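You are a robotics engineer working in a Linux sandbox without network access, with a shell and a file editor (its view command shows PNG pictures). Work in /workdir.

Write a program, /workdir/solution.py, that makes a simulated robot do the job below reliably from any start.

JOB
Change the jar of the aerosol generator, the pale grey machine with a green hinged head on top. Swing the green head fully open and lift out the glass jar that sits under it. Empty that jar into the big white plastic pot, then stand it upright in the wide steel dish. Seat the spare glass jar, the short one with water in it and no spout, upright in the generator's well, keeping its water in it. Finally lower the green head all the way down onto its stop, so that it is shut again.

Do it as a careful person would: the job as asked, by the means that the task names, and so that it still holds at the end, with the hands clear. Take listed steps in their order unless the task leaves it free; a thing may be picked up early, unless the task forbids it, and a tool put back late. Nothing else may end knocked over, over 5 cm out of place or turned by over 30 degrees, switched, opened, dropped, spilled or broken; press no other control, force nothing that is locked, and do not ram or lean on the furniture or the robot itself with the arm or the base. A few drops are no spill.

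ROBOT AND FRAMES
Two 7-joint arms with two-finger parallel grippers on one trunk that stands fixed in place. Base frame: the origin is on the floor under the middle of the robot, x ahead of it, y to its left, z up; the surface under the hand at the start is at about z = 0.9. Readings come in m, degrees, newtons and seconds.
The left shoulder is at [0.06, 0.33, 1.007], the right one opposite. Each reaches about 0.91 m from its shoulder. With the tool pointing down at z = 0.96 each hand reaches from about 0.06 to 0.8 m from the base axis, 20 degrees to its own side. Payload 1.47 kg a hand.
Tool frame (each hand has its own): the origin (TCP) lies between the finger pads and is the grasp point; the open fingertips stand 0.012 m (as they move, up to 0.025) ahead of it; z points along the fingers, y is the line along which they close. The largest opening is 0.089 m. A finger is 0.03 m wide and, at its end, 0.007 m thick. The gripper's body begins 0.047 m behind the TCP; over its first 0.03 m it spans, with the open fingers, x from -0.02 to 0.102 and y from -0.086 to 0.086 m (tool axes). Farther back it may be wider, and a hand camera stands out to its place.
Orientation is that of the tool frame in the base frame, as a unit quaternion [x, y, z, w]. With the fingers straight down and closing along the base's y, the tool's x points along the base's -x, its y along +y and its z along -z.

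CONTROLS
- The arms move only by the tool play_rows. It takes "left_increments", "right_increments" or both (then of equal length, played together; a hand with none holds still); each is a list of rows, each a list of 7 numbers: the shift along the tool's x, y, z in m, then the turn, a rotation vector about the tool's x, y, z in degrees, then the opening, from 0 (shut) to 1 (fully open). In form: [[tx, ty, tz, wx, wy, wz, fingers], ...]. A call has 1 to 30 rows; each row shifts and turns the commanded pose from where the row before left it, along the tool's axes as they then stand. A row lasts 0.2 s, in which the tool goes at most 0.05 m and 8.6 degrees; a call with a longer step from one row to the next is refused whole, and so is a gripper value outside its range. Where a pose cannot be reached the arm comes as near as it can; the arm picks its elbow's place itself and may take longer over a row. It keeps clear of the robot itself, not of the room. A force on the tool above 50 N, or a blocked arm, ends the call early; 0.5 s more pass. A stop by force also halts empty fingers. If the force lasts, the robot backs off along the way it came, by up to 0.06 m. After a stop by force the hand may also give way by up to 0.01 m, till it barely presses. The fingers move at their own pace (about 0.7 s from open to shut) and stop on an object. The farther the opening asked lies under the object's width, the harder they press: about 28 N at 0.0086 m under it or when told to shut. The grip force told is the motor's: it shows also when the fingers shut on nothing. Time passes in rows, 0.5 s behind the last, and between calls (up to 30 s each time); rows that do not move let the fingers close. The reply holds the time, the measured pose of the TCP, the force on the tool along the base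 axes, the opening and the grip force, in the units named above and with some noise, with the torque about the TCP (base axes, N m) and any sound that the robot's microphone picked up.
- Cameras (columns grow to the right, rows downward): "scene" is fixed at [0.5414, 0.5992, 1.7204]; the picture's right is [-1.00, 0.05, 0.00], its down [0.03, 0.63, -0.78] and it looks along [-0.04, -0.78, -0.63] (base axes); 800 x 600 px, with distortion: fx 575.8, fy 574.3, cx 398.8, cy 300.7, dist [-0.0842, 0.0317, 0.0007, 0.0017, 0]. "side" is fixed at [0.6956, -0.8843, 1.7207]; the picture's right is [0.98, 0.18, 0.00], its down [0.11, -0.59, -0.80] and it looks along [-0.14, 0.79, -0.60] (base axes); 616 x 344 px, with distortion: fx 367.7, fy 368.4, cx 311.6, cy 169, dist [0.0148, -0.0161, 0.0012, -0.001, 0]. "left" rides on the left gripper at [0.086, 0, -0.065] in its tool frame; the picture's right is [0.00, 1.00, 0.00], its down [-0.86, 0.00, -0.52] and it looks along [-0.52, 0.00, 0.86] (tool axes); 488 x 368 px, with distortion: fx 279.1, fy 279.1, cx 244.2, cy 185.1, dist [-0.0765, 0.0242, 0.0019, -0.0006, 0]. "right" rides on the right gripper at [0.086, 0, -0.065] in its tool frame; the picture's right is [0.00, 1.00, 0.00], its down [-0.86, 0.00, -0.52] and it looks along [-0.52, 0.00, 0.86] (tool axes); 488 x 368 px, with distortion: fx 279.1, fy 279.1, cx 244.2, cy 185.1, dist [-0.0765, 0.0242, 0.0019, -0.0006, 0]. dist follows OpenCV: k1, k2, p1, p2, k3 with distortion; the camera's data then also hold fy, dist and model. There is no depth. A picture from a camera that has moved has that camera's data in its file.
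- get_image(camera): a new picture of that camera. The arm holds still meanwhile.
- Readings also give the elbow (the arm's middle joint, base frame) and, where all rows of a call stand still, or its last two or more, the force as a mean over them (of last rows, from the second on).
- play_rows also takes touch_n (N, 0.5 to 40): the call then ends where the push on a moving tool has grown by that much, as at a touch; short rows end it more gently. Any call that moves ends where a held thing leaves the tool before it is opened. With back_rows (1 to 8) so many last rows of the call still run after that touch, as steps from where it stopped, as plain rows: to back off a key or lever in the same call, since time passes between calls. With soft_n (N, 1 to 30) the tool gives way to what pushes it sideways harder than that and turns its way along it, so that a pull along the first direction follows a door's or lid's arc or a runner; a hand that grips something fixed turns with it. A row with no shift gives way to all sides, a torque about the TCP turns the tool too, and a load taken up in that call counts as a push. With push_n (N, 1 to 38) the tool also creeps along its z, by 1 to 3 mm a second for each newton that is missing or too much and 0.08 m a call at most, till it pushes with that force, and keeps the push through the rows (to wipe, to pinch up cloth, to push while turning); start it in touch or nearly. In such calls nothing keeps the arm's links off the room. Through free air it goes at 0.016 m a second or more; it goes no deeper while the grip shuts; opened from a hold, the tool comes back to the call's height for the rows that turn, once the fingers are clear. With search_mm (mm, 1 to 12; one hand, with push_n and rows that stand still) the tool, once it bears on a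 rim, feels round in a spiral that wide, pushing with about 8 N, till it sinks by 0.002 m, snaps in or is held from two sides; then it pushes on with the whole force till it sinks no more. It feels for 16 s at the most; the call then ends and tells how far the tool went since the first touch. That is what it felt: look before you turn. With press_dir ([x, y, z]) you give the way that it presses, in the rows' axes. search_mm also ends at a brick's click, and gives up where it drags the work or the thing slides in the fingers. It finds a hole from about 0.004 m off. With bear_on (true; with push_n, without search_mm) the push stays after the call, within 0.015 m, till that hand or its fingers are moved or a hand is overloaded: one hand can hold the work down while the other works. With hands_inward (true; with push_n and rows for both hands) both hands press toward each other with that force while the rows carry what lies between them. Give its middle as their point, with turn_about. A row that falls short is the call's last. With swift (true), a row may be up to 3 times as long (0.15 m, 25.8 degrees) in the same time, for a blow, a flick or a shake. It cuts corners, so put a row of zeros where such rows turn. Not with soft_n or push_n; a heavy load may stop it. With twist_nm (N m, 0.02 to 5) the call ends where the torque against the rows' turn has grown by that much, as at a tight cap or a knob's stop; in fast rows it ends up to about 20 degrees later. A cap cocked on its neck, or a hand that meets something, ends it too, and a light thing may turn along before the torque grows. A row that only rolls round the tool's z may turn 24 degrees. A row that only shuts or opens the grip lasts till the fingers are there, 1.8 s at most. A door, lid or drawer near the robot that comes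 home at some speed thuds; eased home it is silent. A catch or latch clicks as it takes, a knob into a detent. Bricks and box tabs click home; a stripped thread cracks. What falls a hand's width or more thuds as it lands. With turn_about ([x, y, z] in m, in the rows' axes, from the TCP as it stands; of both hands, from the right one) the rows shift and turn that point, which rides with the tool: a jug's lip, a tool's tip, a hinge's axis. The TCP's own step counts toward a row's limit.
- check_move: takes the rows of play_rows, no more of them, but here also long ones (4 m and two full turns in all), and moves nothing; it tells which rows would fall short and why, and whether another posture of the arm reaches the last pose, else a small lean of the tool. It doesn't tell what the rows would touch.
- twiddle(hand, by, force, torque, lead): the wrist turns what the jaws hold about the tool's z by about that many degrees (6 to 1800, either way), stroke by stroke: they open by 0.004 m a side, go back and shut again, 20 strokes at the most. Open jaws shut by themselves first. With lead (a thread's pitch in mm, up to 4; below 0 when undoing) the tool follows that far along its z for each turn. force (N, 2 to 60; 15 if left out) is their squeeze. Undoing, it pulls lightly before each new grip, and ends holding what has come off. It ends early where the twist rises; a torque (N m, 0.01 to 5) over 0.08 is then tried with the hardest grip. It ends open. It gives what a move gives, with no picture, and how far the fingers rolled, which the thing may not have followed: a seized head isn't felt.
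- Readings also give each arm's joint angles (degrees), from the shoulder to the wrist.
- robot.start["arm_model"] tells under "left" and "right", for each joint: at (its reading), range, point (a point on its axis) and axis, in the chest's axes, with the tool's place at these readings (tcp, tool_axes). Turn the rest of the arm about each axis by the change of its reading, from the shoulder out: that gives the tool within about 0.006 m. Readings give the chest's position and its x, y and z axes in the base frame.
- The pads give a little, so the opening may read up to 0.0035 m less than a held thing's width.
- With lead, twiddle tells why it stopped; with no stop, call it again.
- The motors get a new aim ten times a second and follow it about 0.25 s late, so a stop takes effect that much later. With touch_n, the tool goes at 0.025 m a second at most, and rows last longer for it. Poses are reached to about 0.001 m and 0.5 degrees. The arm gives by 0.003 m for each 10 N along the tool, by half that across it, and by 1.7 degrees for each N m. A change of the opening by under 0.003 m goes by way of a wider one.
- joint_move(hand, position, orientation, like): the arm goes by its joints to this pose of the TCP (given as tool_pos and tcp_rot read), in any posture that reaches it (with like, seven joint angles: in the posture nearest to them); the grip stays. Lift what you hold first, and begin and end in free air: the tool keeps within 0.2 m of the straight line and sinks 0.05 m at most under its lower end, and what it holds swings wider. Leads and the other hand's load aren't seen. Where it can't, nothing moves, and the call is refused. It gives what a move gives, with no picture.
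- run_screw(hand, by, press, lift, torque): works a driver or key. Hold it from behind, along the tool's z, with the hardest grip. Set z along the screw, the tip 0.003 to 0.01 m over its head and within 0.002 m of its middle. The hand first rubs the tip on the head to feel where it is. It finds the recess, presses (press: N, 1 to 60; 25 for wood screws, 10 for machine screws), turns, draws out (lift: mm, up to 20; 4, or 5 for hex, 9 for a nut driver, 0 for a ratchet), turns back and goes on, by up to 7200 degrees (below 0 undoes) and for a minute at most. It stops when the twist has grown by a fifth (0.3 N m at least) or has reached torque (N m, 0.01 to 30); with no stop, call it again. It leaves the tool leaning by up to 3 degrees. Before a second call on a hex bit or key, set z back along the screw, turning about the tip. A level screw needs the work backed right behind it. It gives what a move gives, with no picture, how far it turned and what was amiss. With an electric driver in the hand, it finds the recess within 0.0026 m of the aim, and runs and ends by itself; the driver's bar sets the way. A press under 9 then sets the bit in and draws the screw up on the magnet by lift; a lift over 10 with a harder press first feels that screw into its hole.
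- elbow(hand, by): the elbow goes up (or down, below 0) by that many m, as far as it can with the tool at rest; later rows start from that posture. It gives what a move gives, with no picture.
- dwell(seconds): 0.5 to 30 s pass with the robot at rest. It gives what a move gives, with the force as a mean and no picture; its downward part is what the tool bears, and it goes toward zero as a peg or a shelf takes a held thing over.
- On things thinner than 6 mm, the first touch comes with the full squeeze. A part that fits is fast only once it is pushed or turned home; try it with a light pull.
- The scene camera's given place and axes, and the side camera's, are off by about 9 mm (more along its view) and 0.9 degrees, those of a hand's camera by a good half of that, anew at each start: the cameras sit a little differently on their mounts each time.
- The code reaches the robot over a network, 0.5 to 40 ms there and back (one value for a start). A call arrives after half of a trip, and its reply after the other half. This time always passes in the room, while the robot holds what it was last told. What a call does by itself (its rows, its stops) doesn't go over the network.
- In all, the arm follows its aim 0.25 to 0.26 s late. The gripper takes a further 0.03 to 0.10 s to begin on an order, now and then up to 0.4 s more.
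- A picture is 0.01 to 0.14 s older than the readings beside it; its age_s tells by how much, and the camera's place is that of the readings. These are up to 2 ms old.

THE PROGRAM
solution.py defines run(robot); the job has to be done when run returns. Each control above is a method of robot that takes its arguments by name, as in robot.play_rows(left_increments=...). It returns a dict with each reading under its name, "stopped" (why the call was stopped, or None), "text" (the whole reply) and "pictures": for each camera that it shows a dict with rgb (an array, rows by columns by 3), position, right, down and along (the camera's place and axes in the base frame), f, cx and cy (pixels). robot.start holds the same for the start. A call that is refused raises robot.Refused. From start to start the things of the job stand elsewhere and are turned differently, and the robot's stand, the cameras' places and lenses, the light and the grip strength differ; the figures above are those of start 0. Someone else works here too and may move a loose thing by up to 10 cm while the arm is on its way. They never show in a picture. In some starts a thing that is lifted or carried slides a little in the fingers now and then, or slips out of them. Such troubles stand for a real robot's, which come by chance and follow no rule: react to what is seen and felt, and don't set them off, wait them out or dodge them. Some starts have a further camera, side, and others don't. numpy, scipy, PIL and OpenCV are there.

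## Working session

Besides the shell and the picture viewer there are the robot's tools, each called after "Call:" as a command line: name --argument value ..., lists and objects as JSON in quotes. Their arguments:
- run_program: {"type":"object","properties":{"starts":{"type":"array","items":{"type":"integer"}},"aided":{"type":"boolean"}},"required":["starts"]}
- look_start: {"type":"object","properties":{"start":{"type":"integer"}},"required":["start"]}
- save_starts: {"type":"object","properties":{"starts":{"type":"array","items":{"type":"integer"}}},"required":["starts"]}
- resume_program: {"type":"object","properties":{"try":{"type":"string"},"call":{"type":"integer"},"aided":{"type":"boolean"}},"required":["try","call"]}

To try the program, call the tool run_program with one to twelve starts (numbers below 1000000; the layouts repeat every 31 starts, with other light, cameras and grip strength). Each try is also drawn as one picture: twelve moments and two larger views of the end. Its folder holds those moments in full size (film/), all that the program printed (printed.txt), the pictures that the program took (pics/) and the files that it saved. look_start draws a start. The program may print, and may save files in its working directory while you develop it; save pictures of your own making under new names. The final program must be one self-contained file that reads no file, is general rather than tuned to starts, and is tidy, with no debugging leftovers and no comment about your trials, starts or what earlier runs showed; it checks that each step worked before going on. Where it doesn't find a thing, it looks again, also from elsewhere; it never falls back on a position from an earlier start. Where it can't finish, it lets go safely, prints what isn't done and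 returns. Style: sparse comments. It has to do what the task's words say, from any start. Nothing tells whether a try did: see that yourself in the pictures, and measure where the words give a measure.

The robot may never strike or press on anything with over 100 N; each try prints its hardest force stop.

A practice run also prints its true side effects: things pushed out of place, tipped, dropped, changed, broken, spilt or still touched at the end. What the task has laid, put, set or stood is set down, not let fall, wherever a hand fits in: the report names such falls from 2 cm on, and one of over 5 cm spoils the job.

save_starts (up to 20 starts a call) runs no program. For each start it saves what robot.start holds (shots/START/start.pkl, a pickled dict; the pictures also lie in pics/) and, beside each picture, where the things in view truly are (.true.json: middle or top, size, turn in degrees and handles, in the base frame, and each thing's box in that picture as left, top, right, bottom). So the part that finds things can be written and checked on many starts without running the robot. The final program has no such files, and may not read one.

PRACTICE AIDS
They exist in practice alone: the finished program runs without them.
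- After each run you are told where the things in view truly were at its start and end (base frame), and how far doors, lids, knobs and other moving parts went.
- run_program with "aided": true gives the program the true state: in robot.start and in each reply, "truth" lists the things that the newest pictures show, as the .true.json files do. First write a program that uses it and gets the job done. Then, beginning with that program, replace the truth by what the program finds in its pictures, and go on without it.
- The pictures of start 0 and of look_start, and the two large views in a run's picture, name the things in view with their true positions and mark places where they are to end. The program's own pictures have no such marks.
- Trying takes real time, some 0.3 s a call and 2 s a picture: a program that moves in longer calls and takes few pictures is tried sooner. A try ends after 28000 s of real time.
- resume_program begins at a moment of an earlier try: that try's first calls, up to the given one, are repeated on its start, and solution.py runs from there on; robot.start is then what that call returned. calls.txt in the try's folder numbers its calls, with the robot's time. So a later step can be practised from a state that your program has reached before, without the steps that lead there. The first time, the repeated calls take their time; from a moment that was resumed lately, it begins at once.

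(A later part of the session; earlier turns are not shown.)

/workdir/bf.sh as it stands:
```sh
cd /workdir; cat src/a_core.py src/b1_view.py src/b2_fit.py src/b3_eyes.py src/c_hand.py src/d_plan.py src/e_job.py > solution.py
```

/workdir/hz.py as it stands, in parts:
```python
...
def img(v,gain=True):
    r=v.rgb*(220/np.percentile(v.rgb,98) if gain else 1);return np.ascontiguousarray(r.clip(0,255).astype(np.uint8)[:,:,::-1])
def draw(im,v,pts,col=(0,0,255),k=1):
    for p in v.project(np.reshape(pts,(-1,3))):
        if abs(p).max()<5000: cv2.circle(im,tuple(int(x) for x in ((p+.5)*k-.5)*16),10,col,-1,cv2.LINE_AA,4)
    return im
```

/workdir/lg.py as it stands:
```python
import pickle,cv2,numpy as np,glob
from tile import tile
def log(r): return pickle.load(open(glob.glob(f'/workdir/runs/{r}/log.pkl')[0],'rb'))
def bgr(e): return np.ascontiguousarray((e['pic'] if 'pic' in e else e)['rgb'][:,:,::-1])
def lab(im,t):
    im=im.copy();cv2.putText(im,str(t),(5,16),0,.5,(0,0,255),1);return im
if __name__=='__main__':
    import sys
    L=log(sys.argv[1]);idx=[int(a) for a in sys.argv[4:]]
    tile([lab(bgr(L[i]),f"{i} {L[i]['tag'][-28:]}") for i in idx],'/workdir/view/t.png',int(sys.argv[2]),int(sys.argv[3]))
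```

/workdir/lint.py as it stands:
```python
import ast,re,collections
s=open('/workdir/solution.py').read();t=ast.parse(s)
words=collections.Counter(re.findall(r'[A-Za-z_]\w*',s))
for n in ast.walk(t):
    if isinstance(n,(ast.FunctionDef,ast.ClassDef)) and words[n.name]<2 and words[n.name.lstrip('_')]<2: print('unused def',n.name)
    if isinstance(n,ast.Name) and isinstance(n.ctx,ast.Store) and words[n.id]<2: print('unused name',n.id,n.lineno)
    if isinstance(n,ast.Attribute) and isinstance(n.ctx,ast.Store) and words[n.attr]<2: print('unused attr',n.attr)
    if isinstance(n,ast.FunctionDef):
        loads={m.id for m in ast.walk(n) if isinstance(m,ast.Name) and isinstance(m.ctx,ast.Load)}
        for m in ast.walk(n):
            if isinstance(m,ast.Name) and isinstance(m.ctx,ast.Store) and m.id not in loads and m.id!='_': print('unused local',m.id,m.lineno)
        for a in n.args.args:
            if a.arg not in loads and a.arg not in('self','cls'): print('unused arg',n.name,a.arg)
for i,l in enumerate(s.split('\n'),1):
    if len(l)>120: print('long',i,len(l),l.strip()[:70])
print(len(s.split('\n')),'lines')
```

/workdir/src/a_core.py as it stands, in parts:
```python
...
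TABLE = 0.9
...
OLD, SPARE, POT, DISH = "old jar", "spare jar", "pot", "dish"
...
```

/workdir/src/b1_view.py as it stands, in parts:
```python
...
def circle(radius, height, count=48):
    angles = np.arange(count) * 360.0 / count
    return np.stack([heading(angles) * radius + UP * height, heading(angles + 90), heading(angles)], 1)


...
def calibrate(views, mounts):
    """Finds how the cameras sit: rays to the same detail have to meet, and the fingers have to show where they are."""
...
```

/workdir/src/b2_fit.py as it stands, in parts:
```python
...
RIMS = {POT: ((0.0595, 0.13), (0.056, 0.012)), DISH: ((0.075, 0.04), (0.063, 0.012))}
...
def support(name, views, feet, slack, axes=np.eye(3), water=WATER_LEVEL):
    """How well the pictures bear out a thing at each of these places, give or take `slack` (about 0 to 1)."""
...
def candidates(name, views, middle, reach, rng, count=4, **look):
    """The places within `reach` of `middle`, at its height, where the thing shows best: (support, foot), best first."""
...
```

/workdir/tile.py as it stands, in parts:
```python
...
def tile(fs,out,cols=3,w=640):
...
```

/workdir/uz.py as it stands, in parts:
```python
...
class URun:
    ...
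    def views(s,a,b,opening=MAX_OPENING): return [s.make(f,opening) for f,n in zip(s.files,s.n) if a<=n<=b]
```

Call:
run_program --starts '[240,241,242,243,244,245]' --aided true

```text
start 240: the program ran to its end; ended at 380 s after 197 calls; force stops 0; side effects: none; picture: runs/037_start240/film.png
truly, at the start (base frame, m): generator head middle [0.724, 0.16, 1.091], turned to -0.0 degrees (shut 0.0, open 100.0); generator jar middle [0.705, 0.16, 1.039], turned -90.0 degrees; waste water pot middle [0.245, -0.093, 0.965], turned 31.0 degrees; steel parts dish middle [0.348, 0.076, 0.921], turned 180.0 degrees; spare jar middle [0.203, 0.349, 0.939], turned -155.0 degrees; well of the generator top [0.705, 0.16, 1.0], turned -90.0 degrees; absolute filter middle [0.495, -0.31, 0.95], turned -86.0 degrees; coarse filter middle [0.515, -0.405, 0.95], turned -99.0 degrees; clogged filter middle [0.52, -0.22, 0.95], turned -77.0 degrees; memory card middle [0.48, -0.13, 0.902], turned -78.0 degrees; fan speed dial middle [0.648, -0.212, 0.962], turned to -120.0 degrees (shut -120.0, open 120.0)
truly, at the end (base frame, m): generator head middle [0.724, 0.16, 1.091], turned to -0.0 degrees (shut 0.0, open 100.0); generator jar middle [0.348, 0.075, 0.953], turned -13.0 degrees; waste water pot middle [0.245, -0.093, 0.965], turned 31.0 degrees; steel parts dish middle [0.348, 0.076, 0.921], turned 180.0 degrees; spare jar middle [0.705, 0.16, 1.039], turned 111.0 degrees; well of the generator top [0.705, 0.16, 1.0], turned -90.0 degrees
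truly, parts that move: generator head turns from 0 (shut) to 100 (open) degrees: -0 at the start, -0 to 100 on the way, -0 at the end; fan speed dial turns from -120 (shut) to 120 (open) degrees: -120 at the start, -120 to -120 on the way, -120 at the end; cleaner spray trigger turns from 0 (shut) to 20 (open) degrees: -0 at the start, -0 to -0 on the way, -0 at the end; lab balance side door slides from 0 (shut) to 108 (open) mm: 0 at the start, 0 to 0 on the way, 0 at the end; generator switch turns from -12 (shut) to 12 (open) degrees: -12 at the start, -12 to -12 on the way, -12 at the end; fan switch turns from -12 (shut) to 12 (open) degrees: -12 at the start, -12 to -12 on the way, -12 at the end
cpu 75 pics 46

start 241: the program ran to its end; ended at 380 s after 197 calls; force stops 0; side effects: none; picture: runs/037_start241/film.png
truly, at the start (base frame, m): generator head middle [0.724, 0.16, 1.091], turned to -0.0 degrees (shut 0.0, open 100.0); generator jar middle [0.705, 0.16, 1.039], turned -90.0 degrees; waste water pot middle [0.321, -0.145, 0.965], turned -5.0 degrees; steel parts dish middle [0.253, 0.121, 0.921], turned -164.0 degrees; spare jar middle [0.277, 0.443, 0.939], turned -29.0 degrees; well of the generator top [0.705, 0.16, 1.0], turned -90.0 degrees; absolute filter middle [0.495, -0.31, 0.95], turned -86.0 degrees; coarse filter middle [0.515, -0.405, 0.95], turned -99.0 degrees; clogged filter middle [0.52, -0.22, 0.95], turned -77.0 degrees; memory card middle [0.48, -0.13, 0.902], turned -78.0 degrees; fan speed dial middle [0.648, -0.212, 0.962], turned to -120.0 degrees (shut -120.0, open 120.0)
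truly, at the end (base frame, m): generator head middle [0.724, 0.16, 1.091], turned to -0.0 degrees (shut 0.0, open 100.0); generator jar middle [0.253, 0.122, 0.953], turned 101.0 degrees; waste water pot middle [0.321, -0.145, 0.965], turned -5.0 degrees; steel parts dish middle [0.253, 0.121, 0.921], turned -164.0 degrees; spare jar middle [0.706, 0.16, 1.039], turned 11.0 degrees; well of the generator top [0.705, 0.16, 1.0], turned -90.0 degrees
truly, parts that move: generator head turns from 0 (shut) to 100 (open) degrees: -0 at the start, -0 to 100 on the way, -0 at the end; fan speed dial turns from -120 (shut) to 120 (open) degrees: -120 at the start, -120 to -120 on the way, -120 at the end; cleaner spray trigger turns from 0 (shut) to 20 (open) degrees: -0 at the start, -0 to -0 on the way, -0 at the end; generator switch turns from -12 (shut) to 12 (open) degrees: -12 at the start, -12 to -12 on the way, -12 at the end; fan switch turns from -12 (shut) to 12 (open) degrees: -12 at the start, -12 to -12 on the way, -12 at the end; lab balance tare button slides from 0 (shut) to 2 (open) mm: -0 at the start, -0 to -0 on the way, -0 at the end; lab balance side door slides from 0 (shut) to 108 (open) mm: 0 at the start, 0 to 0 on the way, 0 at the end; lab oven door turns from 0 (shut) to 110 (open) degrees: 0 at the start, 0 to 0 on the way, 0 at the end
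  find 110 pot True [-0.4, 5.3, 0.0]
  UNWIND 189 1.3 [0.0, 0.0, 0.0, 0.0] 
cpu 78 pics 46

start 242: the program ran to its end; ended at 366 s after 193 calls; force stops 0; side effects: none; picture: runs/037_start242/film.png
truly, at the start (base frame, m): generator head middle [0.774, 0.16, 1.091], turned to -0.0 degrees (shut 0.0, open 100.0); generator jar middle [0.755, 0.16, 1.039], turned -90.0 degrees; waste water pot middle [0.353, -0.121, 0.965], turned 66.0 degrees; steel parts dish middle [0.3, 0.178, 0.921], turned -78.0 degrees; spare jar middle [0.542, 0.295, 0.939], turned -2.0 degrees; well of the generator top [0.755, 0.16, 1.0], turned -90.0 degrees; absolute filter middle [0.545, -0.31, 0.95], turned -86.0 degrees; coarse filter middle [0.565, -0.405, 0.95], turned -99.0 degrees; clogged filter middle [0.57, -0.22, 0.95], turned -77.0 degrees; memory card middle [0.53, -0.13, 0.902], turned -78.0 degrees
truly, at the end (base frame, m): generator head middle [0.774, 0.16, 1.091], turned to -0.0 degrees (shut 0.0, open 100.0); generator jar middle [0.3, 0.178, 0.953], turned 135.0 degrees; waste water pot middle [0.353, -0.121, 0.965], turned 66.0 degrees; steel parts dish middle [0.3, 0.178, 0.921], turned -78.0 degrees; spare jar middle [0.754, 0.159, 1.039], turned -11.0 degrees; well of the generator top [0.755, 0.16, 1.0], turned -90.0 degrees
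truly, parts that move: generator head turns from 0 (shut) to 100 (open) degrees: -0 at the start, -0 to 100 on the way, -0 at the end; cleaner spray trigger turns from 0 (shut) to 20 (open) degrees: -0 at the start, -0 to -0 on the way, -0 at the end; lab balance side door slides from 0 (shut) to 108 (open) mm: 0 at the start, 0 to 0 on the way, 0 at the end; generator switch turns from -12 (shut) to 12 (open) degrees: -12 at the start, -12 to -12 on the way, -12 at the end; fan speed dial turns from -120 (shut) to 120 (open) degrees: -120 at the start, -120 to -120 on the way, -120 at the end; fan switch turns from -12 (shut) to 12 (open) degrees: -12 at the start, -12 to -12 on the way, -12 at the end
  UNWIND 185 1.3 [0.0, 0.0, 0.0, 0.0] 
cpu 76 pics 46

start 243: the program ran to its end; ended at 374 s after 193 calls; force stops 0; side effects: none; picture: runs/037_start243/film.png
truly, at the start (base frame, m): generator head middle [0.774, 0.01, 1.091], turned to -0.0 degrees (shut 0.0, open 100.0); generator jar middle [0.755, 0.01, 1.039], turned -90.0 degrees; waste water pot middle [0.354, -0.469, 0.965], turned -67.0 degrees; steel parts dish middle [0.379, -0.125, 0.921], turned 162.0 degrees; spare jar middle [0.258, 0.168, 0.939], turned -38.0 degrees; well of the generator top [0.755, 0.01, 1.0], turned -90.0 degrees; beaker middle [0.55, 0.3, 0.947], turned -90.0 degrees; salt pot middle [0.57, 0.41, 0.93], turned -90.0 degrees; weighing dish middle [0.53, 0.515, 0.912], turned -90.0 degrees
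truly, at the end (base frame, m): generator head middle [0.774, 0.01, 1.091], turned to -0.0 degrees (shut 0.0, open 100.0); generator jar middle [0.379, -0.124, 0.953], turned -126.0 degrees; waste water pot middle [0.354, -0.469, 0.965], turned -67.0 degrees; steel parts dish middle [0.379, -0.125, 0.921], turned 162.0 degrees; spare jar middle [0.755, 0.011, 1.039], turned -121.0 degrees; well of the generator top [0.755, 0.01, 1.0], turned -90.0 degrees
truly, parts that move: generator head turns from 0 (shut) to 100 (open) degrees: -0 at the start, -0 to 100 on the way, -0 at the end; cleaner spray trigger turns from 0 (shut) to 20 (open) degrees: -0 at the start, -0 to -0 on the way, -0 at the end; lab balance side door slides from 0 (shut) to 108 (open) mm: 0 at the start, 0 to 0 on the way, 0 at the end; generator switch turns from -12 (shut) to 12 (open) degrees: -12 at the start, -12 to -12 on the way, -12 at the end; fan speed dial turns from -120 (shut) to 120 (open) degrees: -120 at the start, -120 to -120 on the way, -120 at the end; fan switch turns from -12 (shut) to 12 (open) degrees: -12 at the start, -12 to -12 on the way, -12 at the end; lab balance tare button slides from 0 (shut) to 2 (open) mm: -0 at the start, -0 to -0 on the way, -0 at the end
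cpu 76 pics 46

start 244: the program ran to its end; ended at 378 s after 201 calls; force stops 0; side effects: none; picture: runs/037_start244/film.png
truly, at the start (base frame, m): generator head middle [0.824, 0.11, 1.091], turned to -0.0 degrees (shut 0.0, open 100.0); generator jar middle [0.805, 0.11, 1.039], turned -90.0 degrees; waste water pot middle [0.454, -0.123, 0.965], turned 97.0 degrees; steel parts dish middle [0.359, 0.063, 0.921], turned 164.0 degrees; spare jar middle [0.465, 0.301, 0.939], turned -19.0 degrees; well of the generator top [0.805, 0.11, 1.0], turned -90.0 degrees; absolute filter middle [0.595, -0.36, 0.95], turned -86.0 degrees; clogged filter middle [0.62, -0.27, 0.95], turned -77.0 degrees; coarse filter middle [0.615, -0.455, 0.95], turned -99.0 degrees; memory card middle [0.58, -0.18, 0.902], turned -78.0 degrees
truly, at the end (base frame, m): generator head middle [0.824, 0.11, 1.091], turned to -0.0 degrees (shut 0.0, open 100.0); generator jar middle [0.359, 0.063, 0.953], turned 173.0 degrees; waste water pot middle [0.454, -0.123, 0.965], turned 97.0 degrees; steel parts dish middle [0.359, 0.063, 0.921], turned 164.0 degrees; spare jar middle [0.806, 0.109, 1.039], turned 18.0 degrees; well of the generator top [0.805, 0.11, 1.0], turned -90.0 degrees
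truly, parts that move: generator head turns from 0 (shut) to 100 (open) degrees: -0 at the start, -0 to 100 on the way, -0 at the end; cleaner spray trigger turns from 0 (shut) to 20 (open) degrees: -0 at the start, -0 to -0 on the way, -0 at the end; lab balance side door slides from 0 (shut) to 108 (open) mm: 0 at the start, 0 to 0 on the way, 0 at the end; generator switch turns from -12 (shut) to 12 (open) degrees: -12 at the start, -12 to -12 on the way, -12 at the end; fan speed dial turns from -120 (shut) to 120 (open) degrees: -120 at the start, -120 to -120 on the way, -120 at the end; fan switch turns from -12 (shut) to 12 (open) degrees: -12 at the start, -12 to -12 on the way, -12 at the end; lab balance tare button slides from 0 (shut) to 2 (open) mm: -0 at the start, -0 to -0 on the way, -0 at the end
reach 175 left 2.5 [0.7, 0.0, 0.0, 0.6] 
cpu 66 pics 46

start 245: the program ran to its end; ended at 415 s after 209 calls; force stops 0; side effects: none; picture: runs/037_start245/film.png
truly, at the start (base frame, m): generator head middle [0.774, 0.11, 1.091], turned to -0.0 degrees (shut 0.0, open 100.0); generator jar middle [0.755, 0.11, 1.039], turned -90.0 degrees; waste water pot middle [0.334, -0.128, 0.965], turned -136.0 degrees; steel parts dish middle [0.345, 0.079, 0.921], turned -3.0 degrees; spare jar middle [0.419, 0.49, 0.939], turned -79.0 degrees; well of the generator top [0.755, 0.11, 1.0], turned -90.0 degrees; absolute filter middle [0.545, -0.36, 0.95], turned -86.0 degrees; clogged filter middle [0.57, -0.27, 0.95], turned -77.0 degrees; coarse filter middle [0.565, -0.455, 0.95], turned -99.0 degrees; memory card middle [0.53, -0.18, 0.902], turned -78.0 degrees
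truly, at the end (base frame, m): generator head middle [0.774, 0.11, 1.091], turned to -0.0 degrees (shut 0.0, open 100.0); generator jar middle [0.343, 0.078, 0.953], turned 133.0 degrees; waste water pot middle [0.334, -0.128, 0.965], turned -135.0 degrees; steel parts dish middle [0.345, 0.079, 0.921], turned -3.0 degrees; spare jar middle [0.756, 0.109, 1.039], turned -57.0 degrees; well of the generator top [0.755, 0.11, 1.0], turned -90.0 degrees
truly, parts that move: generator head turns from 0 (shut) to 100 (open) degrees: -0 at the start, -0 to 100 on the way, -0 at the end; cleaner spray trigger turns from 0 (shut) to 20 (open) degrees: -0 at the start, -0 to -0 on the way, -0 at the end; generator switch turns from -12 (shut) to 12 (open) degrees: -12 at the start, -12 to -12 on the way, -12 at the end; fan speed dial turns from -120 (shut) to 120 (open) degrees: -120 at the start, -120 to -120 on the way, -120 at the end; fan switch turns from -12 (shut) to 12 (open) degrees: -12 at the start, -12 to -12 on the way, -12 at the end; lab balance tare button slides from 0 (shut) to 2 (open) mm: -0 at the start, -0 to -0 on the way, -0 at the end; lab balance side door slides from 0 (shut) to 108 (open) mm: 0 at the start, 0 to 0 on the way, 0 at the end
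  held 95 [1.3, 0.7, 0.0] h 88 tilt -1/0
cpu 93 pics 51
```

```bash
cd /workdir && python - <<'E'
from lg import log
L=log('037_start245')
for i,e in enumerate(L):
    if 13<i<30:
        t=e['truth']['generator jar'];print(i,e['n'],e['tag'][:60],e['cam'],t['centre'],t.get('tilt'),e['grasp'] and round(float(e['grasp']['height']),3))
E
sh bf.sh && python lint.py; wc -l solution.py; grep -n -i -E "open\(|pickle|truth|import os|trial|start [0-9]|debug" solution.py; grep -n "#" solution.py | grep -v -- "-----" | cut -c1-150
```

```text
14 88 handle.take.close_in.look_for_jar.find.take left [0.755, 0.11, 1.039] 0 []
15 90 handle.take.close_in.look_for_jar.find.take left [0.755, 0.11, 1.039] 0 []
16 93 handle.take.close_in.held.take left [0.755, 0.11, 1.039] 0 0.046
17 95 handle.lift.held.take left [0.752, 0.109, 1.051] 0 0.046
18 101 handle.look_for_jar.find.take left [0.756, 0.11, 1.039] 0 []
19 108 handle.take.close_in.look_for_jar.find.take left [0.756, 0.11, 1.039] 0 []
20 110 handle.take.close_in.look_for_jar.find.take left [0.756, 0.11, 1.039] 0 []
21 113 handle.take.close_in.held.take left [0.756, 0.109, 1.039] 0 0.046
22 115 handle.lift.held.take left [0.756, 0.11, 1.094] 0 0.046
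23 117 handle.lift.held.take left [0.639, 0.084, 1.115] 1 0.045
24 120 handle.empty.still_there.find.take left [0.334, -0.004, 1.115] 1 0.045
25 121 handle.empty.still_there.find.take_fixed.take scene [0.334, -0.004, 1.115] 1 0.046
26 122 handle.empty.still_there.find.take_fixed.take side [0.334, -0.004, 1.115] 1 0.046
27 124 handle.empty.still_there.find.take left [0.288, -0.114, 1.094] 0 0.046
28 125 handle.empty.still_there.find.take_fixed.take scene [0.288, -0.114, 1.095] 0 0.046
29 126 handle.empty.still_there.find.take_fixed.take side [0.288, -0.114, 1.095] 0 0.046
unused def __getitem__
unused def _glare
1745 lines
1744 solution.py
22:# The generator's frame: origin in the middle of the well's floor, x toward the hinge.
177:# Balls round the links: link, middle from the shoulder with all joints at zero, radius. Offsets count both ways.
187:# Balls round the hand in the tool frame.
313:        boxes = [([-0.09, -0.09, -0.1], [0.115, 0.09, 0.0]),  # body
314:                 ([0.055, -0.05, 0.0], [0.115, 0.05, 0.11]),  # hinge post
315:                 ([0.045, -2, 0.37], [1, 2, 1]),  # shelf
316:                 ([0.2, -2, -1], [1, 2, 1]),  # wall
317:                 ([-0.28, 0.7, -1], [1, 2, 1])]  # tall apparatus at the bench's far end
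323:            d = np.minimum(d, box_distance(local, [0.011, -0.005, 0.014], [0.021, 0.005, 0.08]))  # dip tube
391:            # Turned far out, the shoulder's bulge sweeps the bench's edge, where something may stand.
594:# A curve is an array of [point, tangent, outward direction] along it.
616:# Edges of a finger from the middle of its pad's tip: start, end, outward direction.
924:    # Thin things show few edges toward the back of the bench, so there all that may hide something counts.
933:    # The support that a thing needs where it is expected, and how many times as much it needs elsewhere.
982:        # The pot and the dish partly fit each other's rims, so they are picked as a pair.
989:        # The jars look alike, so the one whose place is known has to be accounted for first.
1020:            # With a lean allowed more things fit, so such a fit has to be better.
1180:            # Small errors would add up from move to move.
1356:    # Where a hand looks from: place from the well (y to the hand's own side), height, azimuth, pitch.
```

Call:
run_program --starts '[1008,1009,1010,1011,1012,1013,1014,1015]'

```text
start 1008: the program ran to its end; ended at 370 s after 189 calls; force stops 0; side effects: none; picture: runs/038_start1008/film.png
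truly, at the start (base frame, m): generator head middle [0.774, 0.11, 1.091], turned to -0.0 degrees (shut 0.0, open 100.0); generator jar middle [0.755, 0.11, 1.039], turned -90.0 degrees; waste water pot middle [0.276, -0.061, 0.965], turned -96.0 degrees; steel parts dish middle [0.303, 0.18, 0.921], turned 1.0 degrees; spare jar middle [0.29, 0.441, 0.939], turned 28.0 degrees; well of the generator top [0.755, 0.11, 1.0], turned -90.0 degrees; absolute filter middle [0.545, -0.36, 0.95], turned -86.0 degrees; clogged filter middle [0.57, -0.27, 0.95], turned -77.0 degrees; coarse filter middle [0.565, -0.455, 0.95], turned -99.0 degrees; memory card middle [0.53, -0.18, 0.902], turned -78.0 degrees; fan speed dial middle [0.698, -0.262, 0.962], turned to -120.0 degrees (shut -120.0, open 120.0); memory card middle [0.62, -0.165, 0.902], turned -107.0 degrees; aerosol hose middle [0.804, -0.241, 1.062]; fan switch middle [0.704, -0.128, 0.936], turned to -12.0 degrees (shut -12.0, open 12.0)
truly, at the end (base frame, m): generator head middle [0.774, 0.11, 1.091], turned to -0.0 degrees (shut 0.0, open 100.0); generator jar middle [0.303, 0.178, 0.953], turned 135.0 degrees; waste water pot middle [0.276, -0.061, 0.965], turned -96.0 degrees; steel parts dish middle [0.303, 0.18, 0.921], turned 1.0 degrees; spare jar middle [0.755, 0.109, 1.039], turned 69.0 degrees; well of the generator top [0.755, 0.11, 1.0], turned -90.0 degrees
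truly, parts that move: generator head turns from 0 (shut) to 100 (open) degrees: -0 at the start, -0 to 100 on the way, -0 at the end; fan speed dial turns from -120 (shut) to 120 (open) degrees: -120 at the start, -120 to -120 on the way, -120 at the end; fan switch turns from -12 (shut) to 12 (open) degrees: -12 at the start, -12 to -12 on the way, -12 at the end; cleaner spray trigger turns from 0 (shut) to 20 (open) degrees: -0 at the start, -0 to -0 on the way, -0 at the end; generator switch turns from -12 (shut) to 12 (open) degrees: -12 at the start, -12 to -12 on the way, -12 at the end

start 1009: the program ran to its end; ended at 526 s after 277 calls; force stops 0; side effects: none; picture: runs/038_start1009/film.png
truly, at the start (base frame, m): generator head middle [0.724, 0.16, 1.091], turned to -0.0 degrees (shut 0.0, open 100.0); generator jar middle [0.705, 0.16, 1.039], turned -90.0 degrees; waste water pot middle [0.353, -0.146, 0.965], turned -50.0 degrees; steel parts dish middle [0.315, 0.094, 0.921], turned 28.0 degrees; spare jar middle [0.47, 0.334, 0.939], turned 69.0 degrees; well of the generator top [0.705, 0.16, 1.0], turned -90.0 degrees; absolute filter middle [0.495, -0.31, 0.95], turned -86.0 degrees; coarse filter middle [0.515, -0.405, 0.95], turned -99.0 degrees; clogged filter middle [0.52, -0.22, 0.95], turned -77.0 degrees; memory card middle [0.48, -0.13, 0.902], turned -78.0 degrees; fan speed dial middle [0.648, -0.212, 0.962], turned to -120.0 degrees (shut -120.0, open 120.0)
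truly, at the end (base frame, m): generator head middle [0.724, 0.16, 1.091], turned to -0.0 degrees (shut 0.0, open 100.0); generator jar middle [0.315, 0.093, 0.953], turned 134.0 degrees; waste water pot middle [0.353, -0.146, 0.965], turned -50.0 degrees; steel parts dish middle [0.315, 0.094, 0.921], turned 28.0 degrees; spare jar middle [0.705, 0.159, 1.039], turned 31.0 degrees; well of the generator top [0.705, 0.16, 1.0], turned -90.0 degrees
truly, parts that move: generator head turns from 0 (shut) to 100 (open) degrees: -0 at the start, -0 to 100 on the way, -0 at the end; fan speed dial turns from -120 (shut) to 120 (open) degrees: -120 at the start, -120 to -120 on the way, -120 at the end; cleaner spray trigger turns from 0 (shut) to 20 (open) degrees: -0 at the start, -0 to -0 on the way, -0 at the end; generator switch turns from -12 (shut) to 12 (open) degrees: -12 at the start, -12 to -12 on the way, -12 at the end; fan switch turns from -12 (shut) to 12 (open) degrees: -12 at the start, -12 to -12 on the way, -12 at the end; lab balance tare button slides from 0 (shut) to 2 (open) mm: -0 at the start, -0 to -0 on the way, -0 at the end; lab balance side door slides from 0 (shut) to 108 (open) mm: 0 at the start, 0 to 0 on the way, 0 at the end

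start 1010: the program ran to its end; ended at 395 s after 197 calls; force stops 0; side effects: none; picture: runs/038_start1010/film.png
truly, at the start (base frame, m): generator head middle [0.774, 0.06, 1.091], turned to -0.0 degrees (shut 0.0, open 100.0); generator jar middle [0.755, 0.06, 1.039], turned -90.0 degrees; waste water pot middle [0.384, -0.394, 0.965], turned -13.0 degrees; steel parts dish middle [0.378, -0.132, 0.921], turned 121.0 degrees; spare jar middle [0.302, 0.25, 0.939], turned 23.0 degrees; well of the generator top [0.755, 0.06, 1.0], turned -90.0 degrees; clogged filter middle [0.57, -0.32, 0.95], turned -77.0 degrees; absolute filter middle [0.545, -0.41, 0.95], turned -86.0 degrees; coarse filter middle [0.565, -0.505, 0.95], turned -99.0 degrees; memory card middle [0.53, -0.23, 0.902], turned -78.0 degrees; fan speed dial middle [0.698, -0.312, 0.962], turned to -120.0 degrees (shut -120.0, open 120.0); memory card middle [0.62, -0.215, 0.902], turned -107.0 degrees; aerosol hose middle [0.804, -0.291, 1.062]; test record card middle [0.53, -0.08, 0.901], turned -90.0 degrees; fan switch middle [0.704, -0.178, 0.936], turned to -12.0 degrees (shut -12.0, open 12.0); rubber stamp middle [0.63, -0.09, 0.939], turned -90.0 degrees
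truly, at the end (base frame, m): generator head middle [0.774, 0.06, 1.091], turned to -0.0 degrees (shut 0.0, open 100.0); generator jar middle [0.379, -0.133, 0.953], turned -119.0 degrees; waste water pot middle [0.384, -0.394, 0.965], turned -13.0 degrees; steel parts dish middle [0.378, -0.132, 0.921], turned 121.0 degrees; spare jar middle [0.755, 0.06, 1.039], turned -42.0 degrees; well of the generator top [0.755, 0.06, 1.0], turned -90.0 degrees
truly, parts that move: generator head turns from 0 (shut) to 100 (open) degrees: -0 at the start, -0 to 100 on the way, -0 at the end; fan speed dial turns from -120 (shut) to 120 (open) degrees: -120 at the start, -120 to -120 on the way, -120 at the end; fan switch turns from -12 (shut) to 12 (open) degrees: -12 at the start, -12 to -12 on the way, -12 at the end; cleaner spray trigger turns from 0 (shut) to 20 (open) degrees: -0 at the start, -0 to -0 on the way, -0 at the end; generator switch turns from -12 (shut) to 12 (open) degrees: -12 at the start, -12 to -12 on the way, -12 at the end; lab balance side door slides from 0 (shut) to 108 (open) mm: 0 at the start, 0 to 0 on the way, 0 at the end; lab balance tare button slides from 0 (shut) to 2 (open) mm: -0 at the start, -0 to -0 on the way, -0 at the end; top drawer slides from 0 (shut) to 475 (open) mm: 0 at the start, 0 to 0 on the way, 0 at the end

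start 1011: the program ran to its end; ended at 379 s after 193 calls; force stops 0; side effects: none; picture: runs/038_start1011/film.png
truly, at the start (base frame, m): generator head middle [0.724, -0.14, 1.091], turned to -0.0 degrees (shut 0.0, open 100.0); generator jar middle [0.705, -0.14, 1.039], turned -90.0 degrees; waste water pot middle [0.286, -0.578, 0.965], turned -106.0 degrees; steel parts dish middle [0.248, -0.005, 0.921], turned -91.0 degrees; spare jar middle [0.304, -0.178, 0.939], turned -142.0 degrees; well of the generator top [0.705, -0.14, 1.0], turned -90.0 degrees; weighing dish middle [0.48, 0.365, 0.912], turned -90.0 degrees; salt pot middle [0.52, 0.26, 0.93], turned -90.0 degrees; beaker middle [0.5, 0.15, 0.947], turned -90.0 degrees; cleaner spray trigger middle [0.713, 0.23, 1.125], turned to -0.0 degrees (shut 0.0, open 20.0); stirring spoon middle [0.54, 0.51, 0.907], turned -83.0 degrees; lab balance tare button middle [0.662, 0.38, 0.961], slid to -0.0 (shut 0.0, open 0.002)
truly, at the end (base frame, m): generator head middle [0.724, -0.14, 1.091], turned to -0.0 degrees (shut 0.0, open 100.0); generator jar middle [0.248, -0.003, 0.953], turned -31.0 degrees; waste water pot middle [0.286, -0.578, 0.965], turned -106.0 degrees; steel parts dish middle [0.248, -0.005, 0.921], turned -91.0 degrees; spare jar middle [0.706, -0.14, 1.039], turned 143.0 degrees; well of the generator top [0.705, -0.14, 1.0], turned -90.0 degrees; lab oven door middle [0.527, 0.831, 1.255], turned to 0.0 degrees (shut 0.0, open 110.0)
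truly, parts that move: generator head turns from 0 (shut) to 100 (open) degrees: -0 at the start, -0 to 100 on the way, -0 at the end; cleaner spray trigger turns from 0 (shut) to 20 (open) degrees: -0 at the start, -0 to -0 on the way, -0 at the end; lab balance tare button slides from 0 (shut) to 2 (open) mm: -0 at the start, -0 to -0 on the way, -0 at the end; lab oven heat dial turns from 0 (shut) to 270 (open) degrees: 0 at the start, 0 to 0 on the way, 0 at the end; lab oven door turns from 0 (shut) to 110 (open) degrees: 0 at the start, 0 to 0 on the way, 0 at the end; generator switch turns from -12 (shut) to 12 (open) degrees: -12 at the start, -12 to -12 on the way, -12 at the end; fan speed dial turns from -120 (shut) to 120 (open) degrees: -120 at the start, -120 to -120 on the way, -120 at the end; fan switch turns from -12 (shut) to 12 (open) degrees: -12 at the start, -12 to -12 on the way, -12 at the end

start 1012: the program ran to its end; ended at 370 s after 193 calls; force stops 0; side effects: none; picture: runs/038_start1012/film.png
truly, at the start (base frame, m): generator head middle [0.724, -0.14, 1.091], turned to -0.0 degrees (shut 0.0, open 100.0); generator jar middle [0.705, -0.14, 1.039], turned -90.0 degrees; waste water pot middle [0.237, -0.58, 0.965], turned 21.0 degrees; steel parts dish middle [0.271, -0.153, 0.921], turned -109.0 degrees; spare jar middle [0.265, 0.168, 0.939], turned -61.0 degrees; well of the generator top [0.705, -0.14, 1.0], turned -90.0 degrees; weighing dish middle [0.48, 0.365, 0.912], turned -90.0 degrees; salt pot middle [0.52, 0.26, 0.93], turned -90.0 degrees; beaker middle [0.5, 0.15, 0.947], turned -90.0 degrees; cleaner spray trigger middle [0.713, 0.23, 1.125], turned to -0.0 degrees (shut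 0.0, open 20.0); stirring spoon middle [0.54, 0.51, 0.907], turned -83.0 degrees; lab balance tare button middle [0.661, 0.38, 0.961], slid to -0.0 (shut 0.0, open 0.002)
truly, at the end (base frame, m): generator head middle [0.724, -0.14, 1.091], turned to -0.0 degrees (shut 0.0, open 100.0); generator jar middle [0.27, -0.154, 0.953], turned -133.0 degrees; waste water pot middle [0.237, -0.58, 0.965], turned 21.0 degrees; steel parts dish middle [0.271, -0.153, 0.921], turned -109.0 degrees; spare jar middle [0.704, -0.141, 1.039], turned -139.0 degrees; well of the generator top [0.705, -0.14, 1.0], turned -90.0 degrees; lab oven door middle [0.526, 0.832, 1.255], turned to 0.0 degrees (shut 0.0, open 110.0)
truly, parts that move: generator head turns from 0 (shut) to 100 (open) degrees: -0 at the start, -0 to 100 on the way, -0 at the end; cleaner spray trigger turns from 0 (shut) to 20 (open) degrees: -0 at the start, -0 to -0 on the way, -0 at the end; lab balance tare button slides from 0 (shut) to 2 (open) mm: -0 at the start, -0 to -0 on the way, -0 at the end; lab oven door turns from 0 (shut) to 110 (open) degrees: 0 at the start, 0 to 0 on the way, 0 at the end; lab oven heat dial turns from 0 (shut) to 270 (open) degrees: 0 at the start, 0 to 0 on the way, 0 at the end; generator switch turns from -12 (shut) to 12 (open) degrees: -12 at the start, -12 to -12 on the way, -12 at the end; fan speed dial turns from -120 (shut) to 120 (open) degrees: -120 at the start, -120 to -120 on the way, -120 at the end; fan switch turns from -12 (shut) to 12 (open) degrees: -12 at the start, -12 to -12 on the way, -12 at the end

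start 1013: the program ran to its end; ended at 380 s after 193 calls; force stops 0; side effects: none; picture: runs/038_start1013/film.png
truly, at the start (base frame, m): generator head middle [0.724, 0.06, 1.091], turned to -0.0 degrees (shut 0.0, open 100.0); generator jar middle [0.705, 0.06, 1.039], turned -90.0 degrees; waste water pot middle [0.263, -0.147, 0.965], turned 62.0 degrees; steel parts dish middle [0.241, 0.063, 0.921], turned 81.0 degrees; spare jar middle [0.215, 0.263, 0.939], turned 134.0 degrees; well of the generator top [0.705, 0.06, 1.0], turned -90.0 degrees; absolute filter middle [0.495, -0.41, 0.95], turned -86.0 degrees; clogged filter middle [0.52, -0.32, 0.95], turned -77.0 degrees; memory card middle [0.48, -0.23, 0.902], turned -78.0 degrees; coarse filter middle [0.515, -0.505, 0.95], turned -99.0 degrees; fan speed dial middle [0.648, -0.312, 0.962], turned to -120.0 degrees (shut -120.0, open 120.0); memory card middle [0.57, -0.215, 0.902], turned -107.0 degrees; test record card middle [0.48, -0.08, 0.901], turned -90.0 degrees
truly, at the end (base frame, m): generator head middle [0.724, 0.06, 1.091], turned to -0.0 degrees (shut 0.0, open 100.0); generator jar middle [0.241, 0.067, 0.953], turned 68.0 degrees; waste water pot middle [0.263, -0.147, 0.965], turned 62.0 degrees; steel parts dish middle [0.241, 0.063, 0.921], turned 81.0 degrees; spare jar middle [0.706, 0.061, 1.039], turned -136.0 degrees; well of the generator top [0.705, 0.06, 1.0], turned -90.0 degrees
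truly, parts that move: generator head turns from 0 (shut) to 100 (open) degrees: -0 at the start, -0 to 100 on the way, -0 at the end; fan speed dial turns from -120 (shut) to 120 (open) degrees: -120 at the start, -120 to -120 on the way, -120 at the end; cleaner spray trigger turns from 0 (shut) to 20 (open) degrees: -0 at the start, -0 to -0 on the way, -0 at the end; generator switch turns from -12 (shut) to 12 (open) degrees: -12 at the start, -12 to -12 on the way, -12 at the end; fan switch turns from -12 (shut) to 12 (open) degrees: -12 at the start, -12 to -12 on the way, -12 at the end

start 1014: the program ran to its end; ended at 353 s after 200 calls; force stops 0; side effects: none; picture: runs/038_start1014/film.png
truly, at the start (base frame, m): generator head middle [0.724, -0.34, 1.091], turned to -0.0 degrees (shut 0.0, open 100.0); generator jar middle [0.705, -0.34, 1.039], turned -90.0 degrees; waste water pot middle [0.329, -0.556, 0.965], turned -162.0 degrees; steel parts dish middle [0.323, -0.278, 0.921], turned 117.0 degrees; spare jar middle [0.254, -0.056, 0.939], turned 53.0 degrees; well of the generator top [0.705, -0.34, 1.0], turned -90.0 degrees; lab oven heat dial middle [0.509, 0.475, 0.972], turned to 0.0 degrees (shut 0.0, open 270.0); lab oven door middle [0.527, 0.631, 1.255], turned to 0.0 degrees (shut 0.0, open 110.0); stirring spoon middle [0.54, 0.31, 0.907], turned -83.0 degrees; weighing dish middle [0.48, 0.165, 0.912], turned -90.0 degrees
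truly, at the end (base frame, m): generator head middle [0.724, -0.34, 1.091], turned to -0.0 degrees (shut 0.0, open 100.0); generator jar middle [0.332, -0.305, 0.953], turned -124.0 degrees; waste water pot middle [0.329, -0.556, 0.965], turned -162.0 degrees; steel parts dish middle [0.324, -0.278, 0.921], turned 116.0 degrees; spare jar middle [0.706, -0.343, 1.039], turned -71.0 degrees; well of the generator top [0.705, -0.34, 1.0], turned -90.0 degrees; lab oven door middle [0.527, 0.631, 1.255], turned to 0.0 degrees (shut 0.0, open 110.0)
truly, parts that move: generator head turns from 0 (shut) to 100 (open) degrees: -0 at the start, -0 to 100 on the way, -0 at the end; lab oven heat dial turns from 0 (shut) to 270 (open) degrees: 0 at the start, 0 to 0 on the way, 0 at the end; lab oven door turns from 0 (shut) to 110 (open) degrees: 0 at the start, 0 to 0 on the way, 0 at the end; cleaner spray trigger turns from 0 (shut) to 20 (open) degrees: -0 at the start, -0 to -0 on the way, -0 at the end; lab balance side door slides from 0 (shut) to 108 (open) mm: 0 at the start, 0 to 0 on the way, 0 at the end; lab balance tare button slides from 0 (shut) to 2 (open) mm: -0 at the start, -0 to -0 on the way, -0 at the end; fan speed dial turns from -120 (shut) to 120 (open) degrees: -120 at the start, -120 to -120 on the way, -120 at the end; fan switch turns from -12 (shut) to 12 (open) degrees: -12 at the start, -12 to -12 on the way, -12 at the end

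start 1015: the program ran to its end; ended at 385 s after 197 calls; force stops 0; side effects: none; picture: runs/038_start1015/film.png
truly, at the start (base frame, m): generator head middle [0.724, 0.16, 1.091], turned to -0.0 degrees (shut 0.0, open 100.0); generator jar middle [0.705, 0.16, 1.039], turned -90.0 degrees; waste water pot middle [0.245, -0.093, 0.965], turned 31.0 degrees; steel parts dish middle [0.348, 0.076, 0.921], turned 180.0 degrees; spare jar middle [0.203, 0.349, 0.939], turned -155.0 degrees; well of the generator top [0.705, 0.16, 1.0], turned -90.0 degrees; absolute filter middle [0.495, -0.31, 0.95], turned -86.0 degrees; coarse filter middle [0.515, -0.405, 0.95], turned -99.0 degrees; clogged filter middle [0.52, -0.22, 0.95], turned -77.0 degrees; memory card middle [0.48, -0.13, 0.902], turned -78.0 degrees; fan speed dial middle [0.648, -0.212, 0.962], turned to -120.0 degrees (shut -120.0, open 120.0)
truly, at the end (base frame, m): generator head middle [0.724, 0.16, 1.091], turned to -0.0 degrees (shut 0.0, open 100.0); generator jar middle [0.348, 0.075, 0.953], turned -12.0 degrees; waste water pot middle [0.245, -0.093, 0.965], turned 31.0 degrees; steel parts dish middle [0.348, 0.076, 0.921], turned -180.0 degrees; spare jar middle [0.706, 0.158, 1.039], turned 92.0 degrees; well of the generator top [0.705, 0.16, 1.0], turned -90.0 degrees
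truly, parts that move: generator head turns from 0 (shut) to 100 (open) degrees: -0 at the start, -0 to 100 on the way, -0 at the end; fan speed dial turns from -120 (shut) to 120 (open) degrees: -120 at the start, -120 to -120 on the way, -120 at the end; cleaner spray trigger turns from 0 (shut) to 20 (open) degrees: -0 at the start, -0 to -0 on the way, -0 at the end; generator switch turns from -12 (shut) to 12 (open) degrees: -12 at the start, -12 to -12 on the way, -12 at the end; fan switch turns from -12 (shut) to 12 (open) degrees: -12 at the start, -12 to -12 on the way, -12 at the end; lab balance tare button slides from 0 (shut) to 2 (open) mm: -0 at the start, -0 to -0 on the way, -0 at the end; lab balance side door slides from 0 (shut) to 108 (open) mm: 0 at the start, 0 to 0 on the way, 0 at the end
```

```bash
cd /workdir; cat uz.py; ls runs/038_start1014/pics | tr '\n' ' '; echo; cat runs/038_start1014/printed.txt runs/038_start1009/printed.txt; grep -v -E "play_rows$|get_image$|elbow$" runs/038_start1009/calls.txt | head -20; grep -n get_image runs/038_start1009/calls.txt | awk '{printf "%s ",$1}'
```

```text
"""offline harness for unaided runs (pics + json)"""
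from hz import *
import json
CAM_T=np.array([0.086,0,-0.065]);CAM_R=np.c_[[0,1,0],[-.8572,0,-.5150],[-.5150,0,.8572]]
class URun:
    def __init__(s,name):
        s.files=sorted(glob.glob(f'/workdir/runs/{name}/pics/*.png'));s.mounts={c:np.zeros(6) for c in('scene','side','left','right')}
        s.n=[int(os.path.basename(f)[:3]) for f in s.files]
    def pic(s,f):
        p=json.load(open(f[:-4]+'.json'));p['rgb']=np.ascontiguousarray(cv2.imread(f)[:,:,::-1]);return p
    def make(s,f,opening=MAX_OPENING):
        c=f[:-4].split('_')[-1];p=s.pic(f);hand=None
        if c in SIDES:
            R=Rotation.from_matrix(np.c_[p['right'],p['down'],p['along']]@CAM_R.T).as_matrix();hand=((np.array(p['position'])-R@CAM_T,R),opening)
        return View(c,p,s.mounts[c],hand)
    def views(s,a,b,opening=MAX_OPENING): return [s.make(f,opening) for f,n in zip(s.files,s.n) if a<=n<=b]
000_left.json 000_left.png 000_right.json 000_right.png 000_scene.json 000_scene.png 000_side.json 000_side.png 012_scene.json 012_scene.png 013_side.json 013_side.png 019_left.json 019_left.png 025_left.json 025_left.png 031_left.json 031_left.png 037_left.json 037_left.png 049_right.json 049_right.png 055_right.json 055_right.png 061_right.json 061_right.png 067_right.json 067_right.png 078_right.json 078_right.png 080_right.json 080_right.png 101_right.json 101_right.png 108_right.json 108_right.png 111_right.json 111_right.png 114_right.json 114_right.png 116_right.json 116_right.png 119_right.json 119_right.png 122_right.json 122_right.png 123_scene.json 123_scene.png 124_side.json 124_side.png 126_right.json 126_right.png 127_scene.json 127_scene.png 128_side.json 128_side.png 136_right.json 136_right.png 137_right.json 137_right.png 141_right.json 141_right.png 142_scene.json 142_scene.png 143_side.json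 143_side.png 146_right.json 146_right.png 147_scene.json 147_scene.png 148_side.json 148_side.png 152_right.json 152_right.png 153_scene.json 153_scene.png 154_side.json 154_side.png 157_right.json 157_right.png 158_scene.json 158_scene.png 159_side.json 159_side.png 165_right.json 165_right.png 173_right.json 173_right.png 175_right.json 175_right.png 179_right.json 179_right.png 181_right.json 181_right.png 183_right.json 183_right.png 187_right.json 187_right.png 188_right.json 188_right.png 190_right.json 190_right.png 196_right.json 196_right.png 203_right.json 203_right.png 205_right.json 205_right.png 226_right.json 226_right.png 
78 162.7 s dwell
110 230.7 s dwell
127 252.4 s dwell
147 293.4 s dwell
243 465.9 s dwell
269 513.2 s dwell
9:9 10:10 15:15 20:20 25:25 30:30 39:39 44:44 49:49 54:54 63:63 65:65 82:82 88:88 90:90 93:93 95:95 97:97 100:100 101:101 102:102 104:104 105:105 106:106 113:113 114:114 117:117 118:118 119:119 122:122 123:123 124:124 130:130 137:137 139:139 142:142 144:144 150:150 157:157 159:159 162:162 170:170 171:171 176:176 181:181 186:186 191:191 200:200 205:205 210:210 215:215 225:225 227:227 230:230 232:232 234:234 237:237 238:238 240:240 246:246 252:252 254:254 273:273 
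```

View /workdir/runs/038_start1014/film.png

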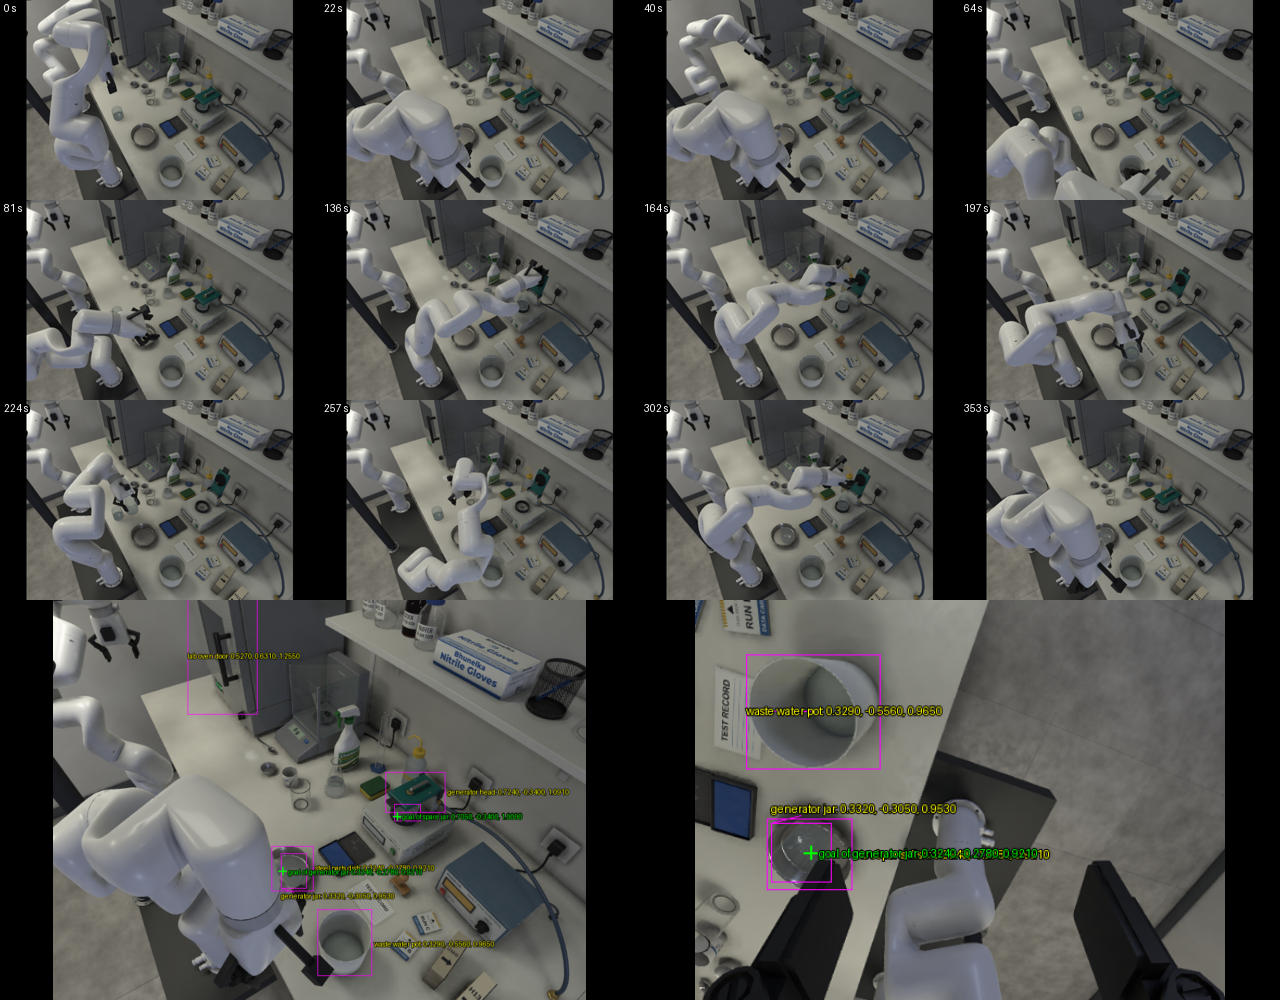

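```bash
cd /workdir && cat > t_1014.py <<'E'
from uz import *
U=URun('038_start1014')
sv=U.views(12,67);st=U.views(0,0)
calibrate(sv+st,U.mounts);pickle.dump(U.mounts,open('runs/038_start1014/m.pkl','wb'))
true=np.array([.323,-.278,TABLE]);rng=np.random.default_rng(0)
print('survey',[(round(float(s),2),((f-true)*1e3).round(1)) for s,f in candidates(DISH,sv,true,(.12,.12),rng)])
ims=[]
for a in (141,146,152,157):
    V=U.views(a,a+2,0.066)
    print(a,'at true',[(round(float(s),2),((f-true)*1e3).round(1)) for s,f in candidates(DISH,V,true,(.004,.004),rng,1)],[round(float(support(DISH,[v],true[None],.001)[0]),2) for v in V])
    print('   wide',[(round(float(s),2),((f-true)*1e3).round(1)) for s,f in candidates(DISH,V,true,(.12,.12),rng)])
    for v in V[:1]:
        im=img(v)
        for r in RIMS[DISH]: draw(im,v,circle(*r,48)[:,0]+true)
        ims.append(lab(im,a))
tile(ims,'/workdir/view/t.png',2,600)
E
timeout 560 python t_1014.py
```

```text
survey [(0.41, array([ 1.6, -0.9,  0. ])), (0.14, array([141.3, -37.3,   0. ])), (0.06, array([ -86.4, -121.3,    0. ])), (0.05, array([-90.6, 119.8,   0. ]))]
141 at true [(0.39, array([ 1.1, -0.8,  0. ]))] [0.36, 0.3, 0.34]
   wide [(0.39, array([ 1.1, -0.8,  0. ])), (0.29, array([  2.5, -35.3,   0. ])), (0.08, array([-90.9, 115.2,   0. ])), (0.05, array([ -91.1, -118.6,    0. ]))]
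146 at true [(0.25, array([ 1.6, -1. ,  0. ]))] [0.22, 0.21, 0.19]
   wide [(0.3, array([ 12.3, -35.5,   0. ])), (0.15, array([155.9, -39.2,   0. ])), (0.08, array([126.1,  84.1,   0. ])), (0.06, array([-90.7,  68.2,   0. ]))]
152 at true [(0.38, array([ 1.3, -1. ,  0. ]))] [0.32, 0.32, 0.33]
   wide [(0.38, array([ 1.2, -1. ,  0. ])), (0.31, array([  8.5, -37.8,   0. ])), (0.09, array([112.8, 101.3,   0. ])), (0.06, array([ -90.6, -141.8,    0. ]))]
157 at true [(0.22, array([ 1.8, -0.2,  0. ]))] [0.21, 0.21, 0.17]
   wide [(0.25, array([ 11. , -38.3,   0. ])), (0.08, array([-92.2, 127.7,   0. ])), (0.07, array([124.1,  86.9,   0. ])), (0.05, array([ 39.9, 113.9,   0. ]))]
```

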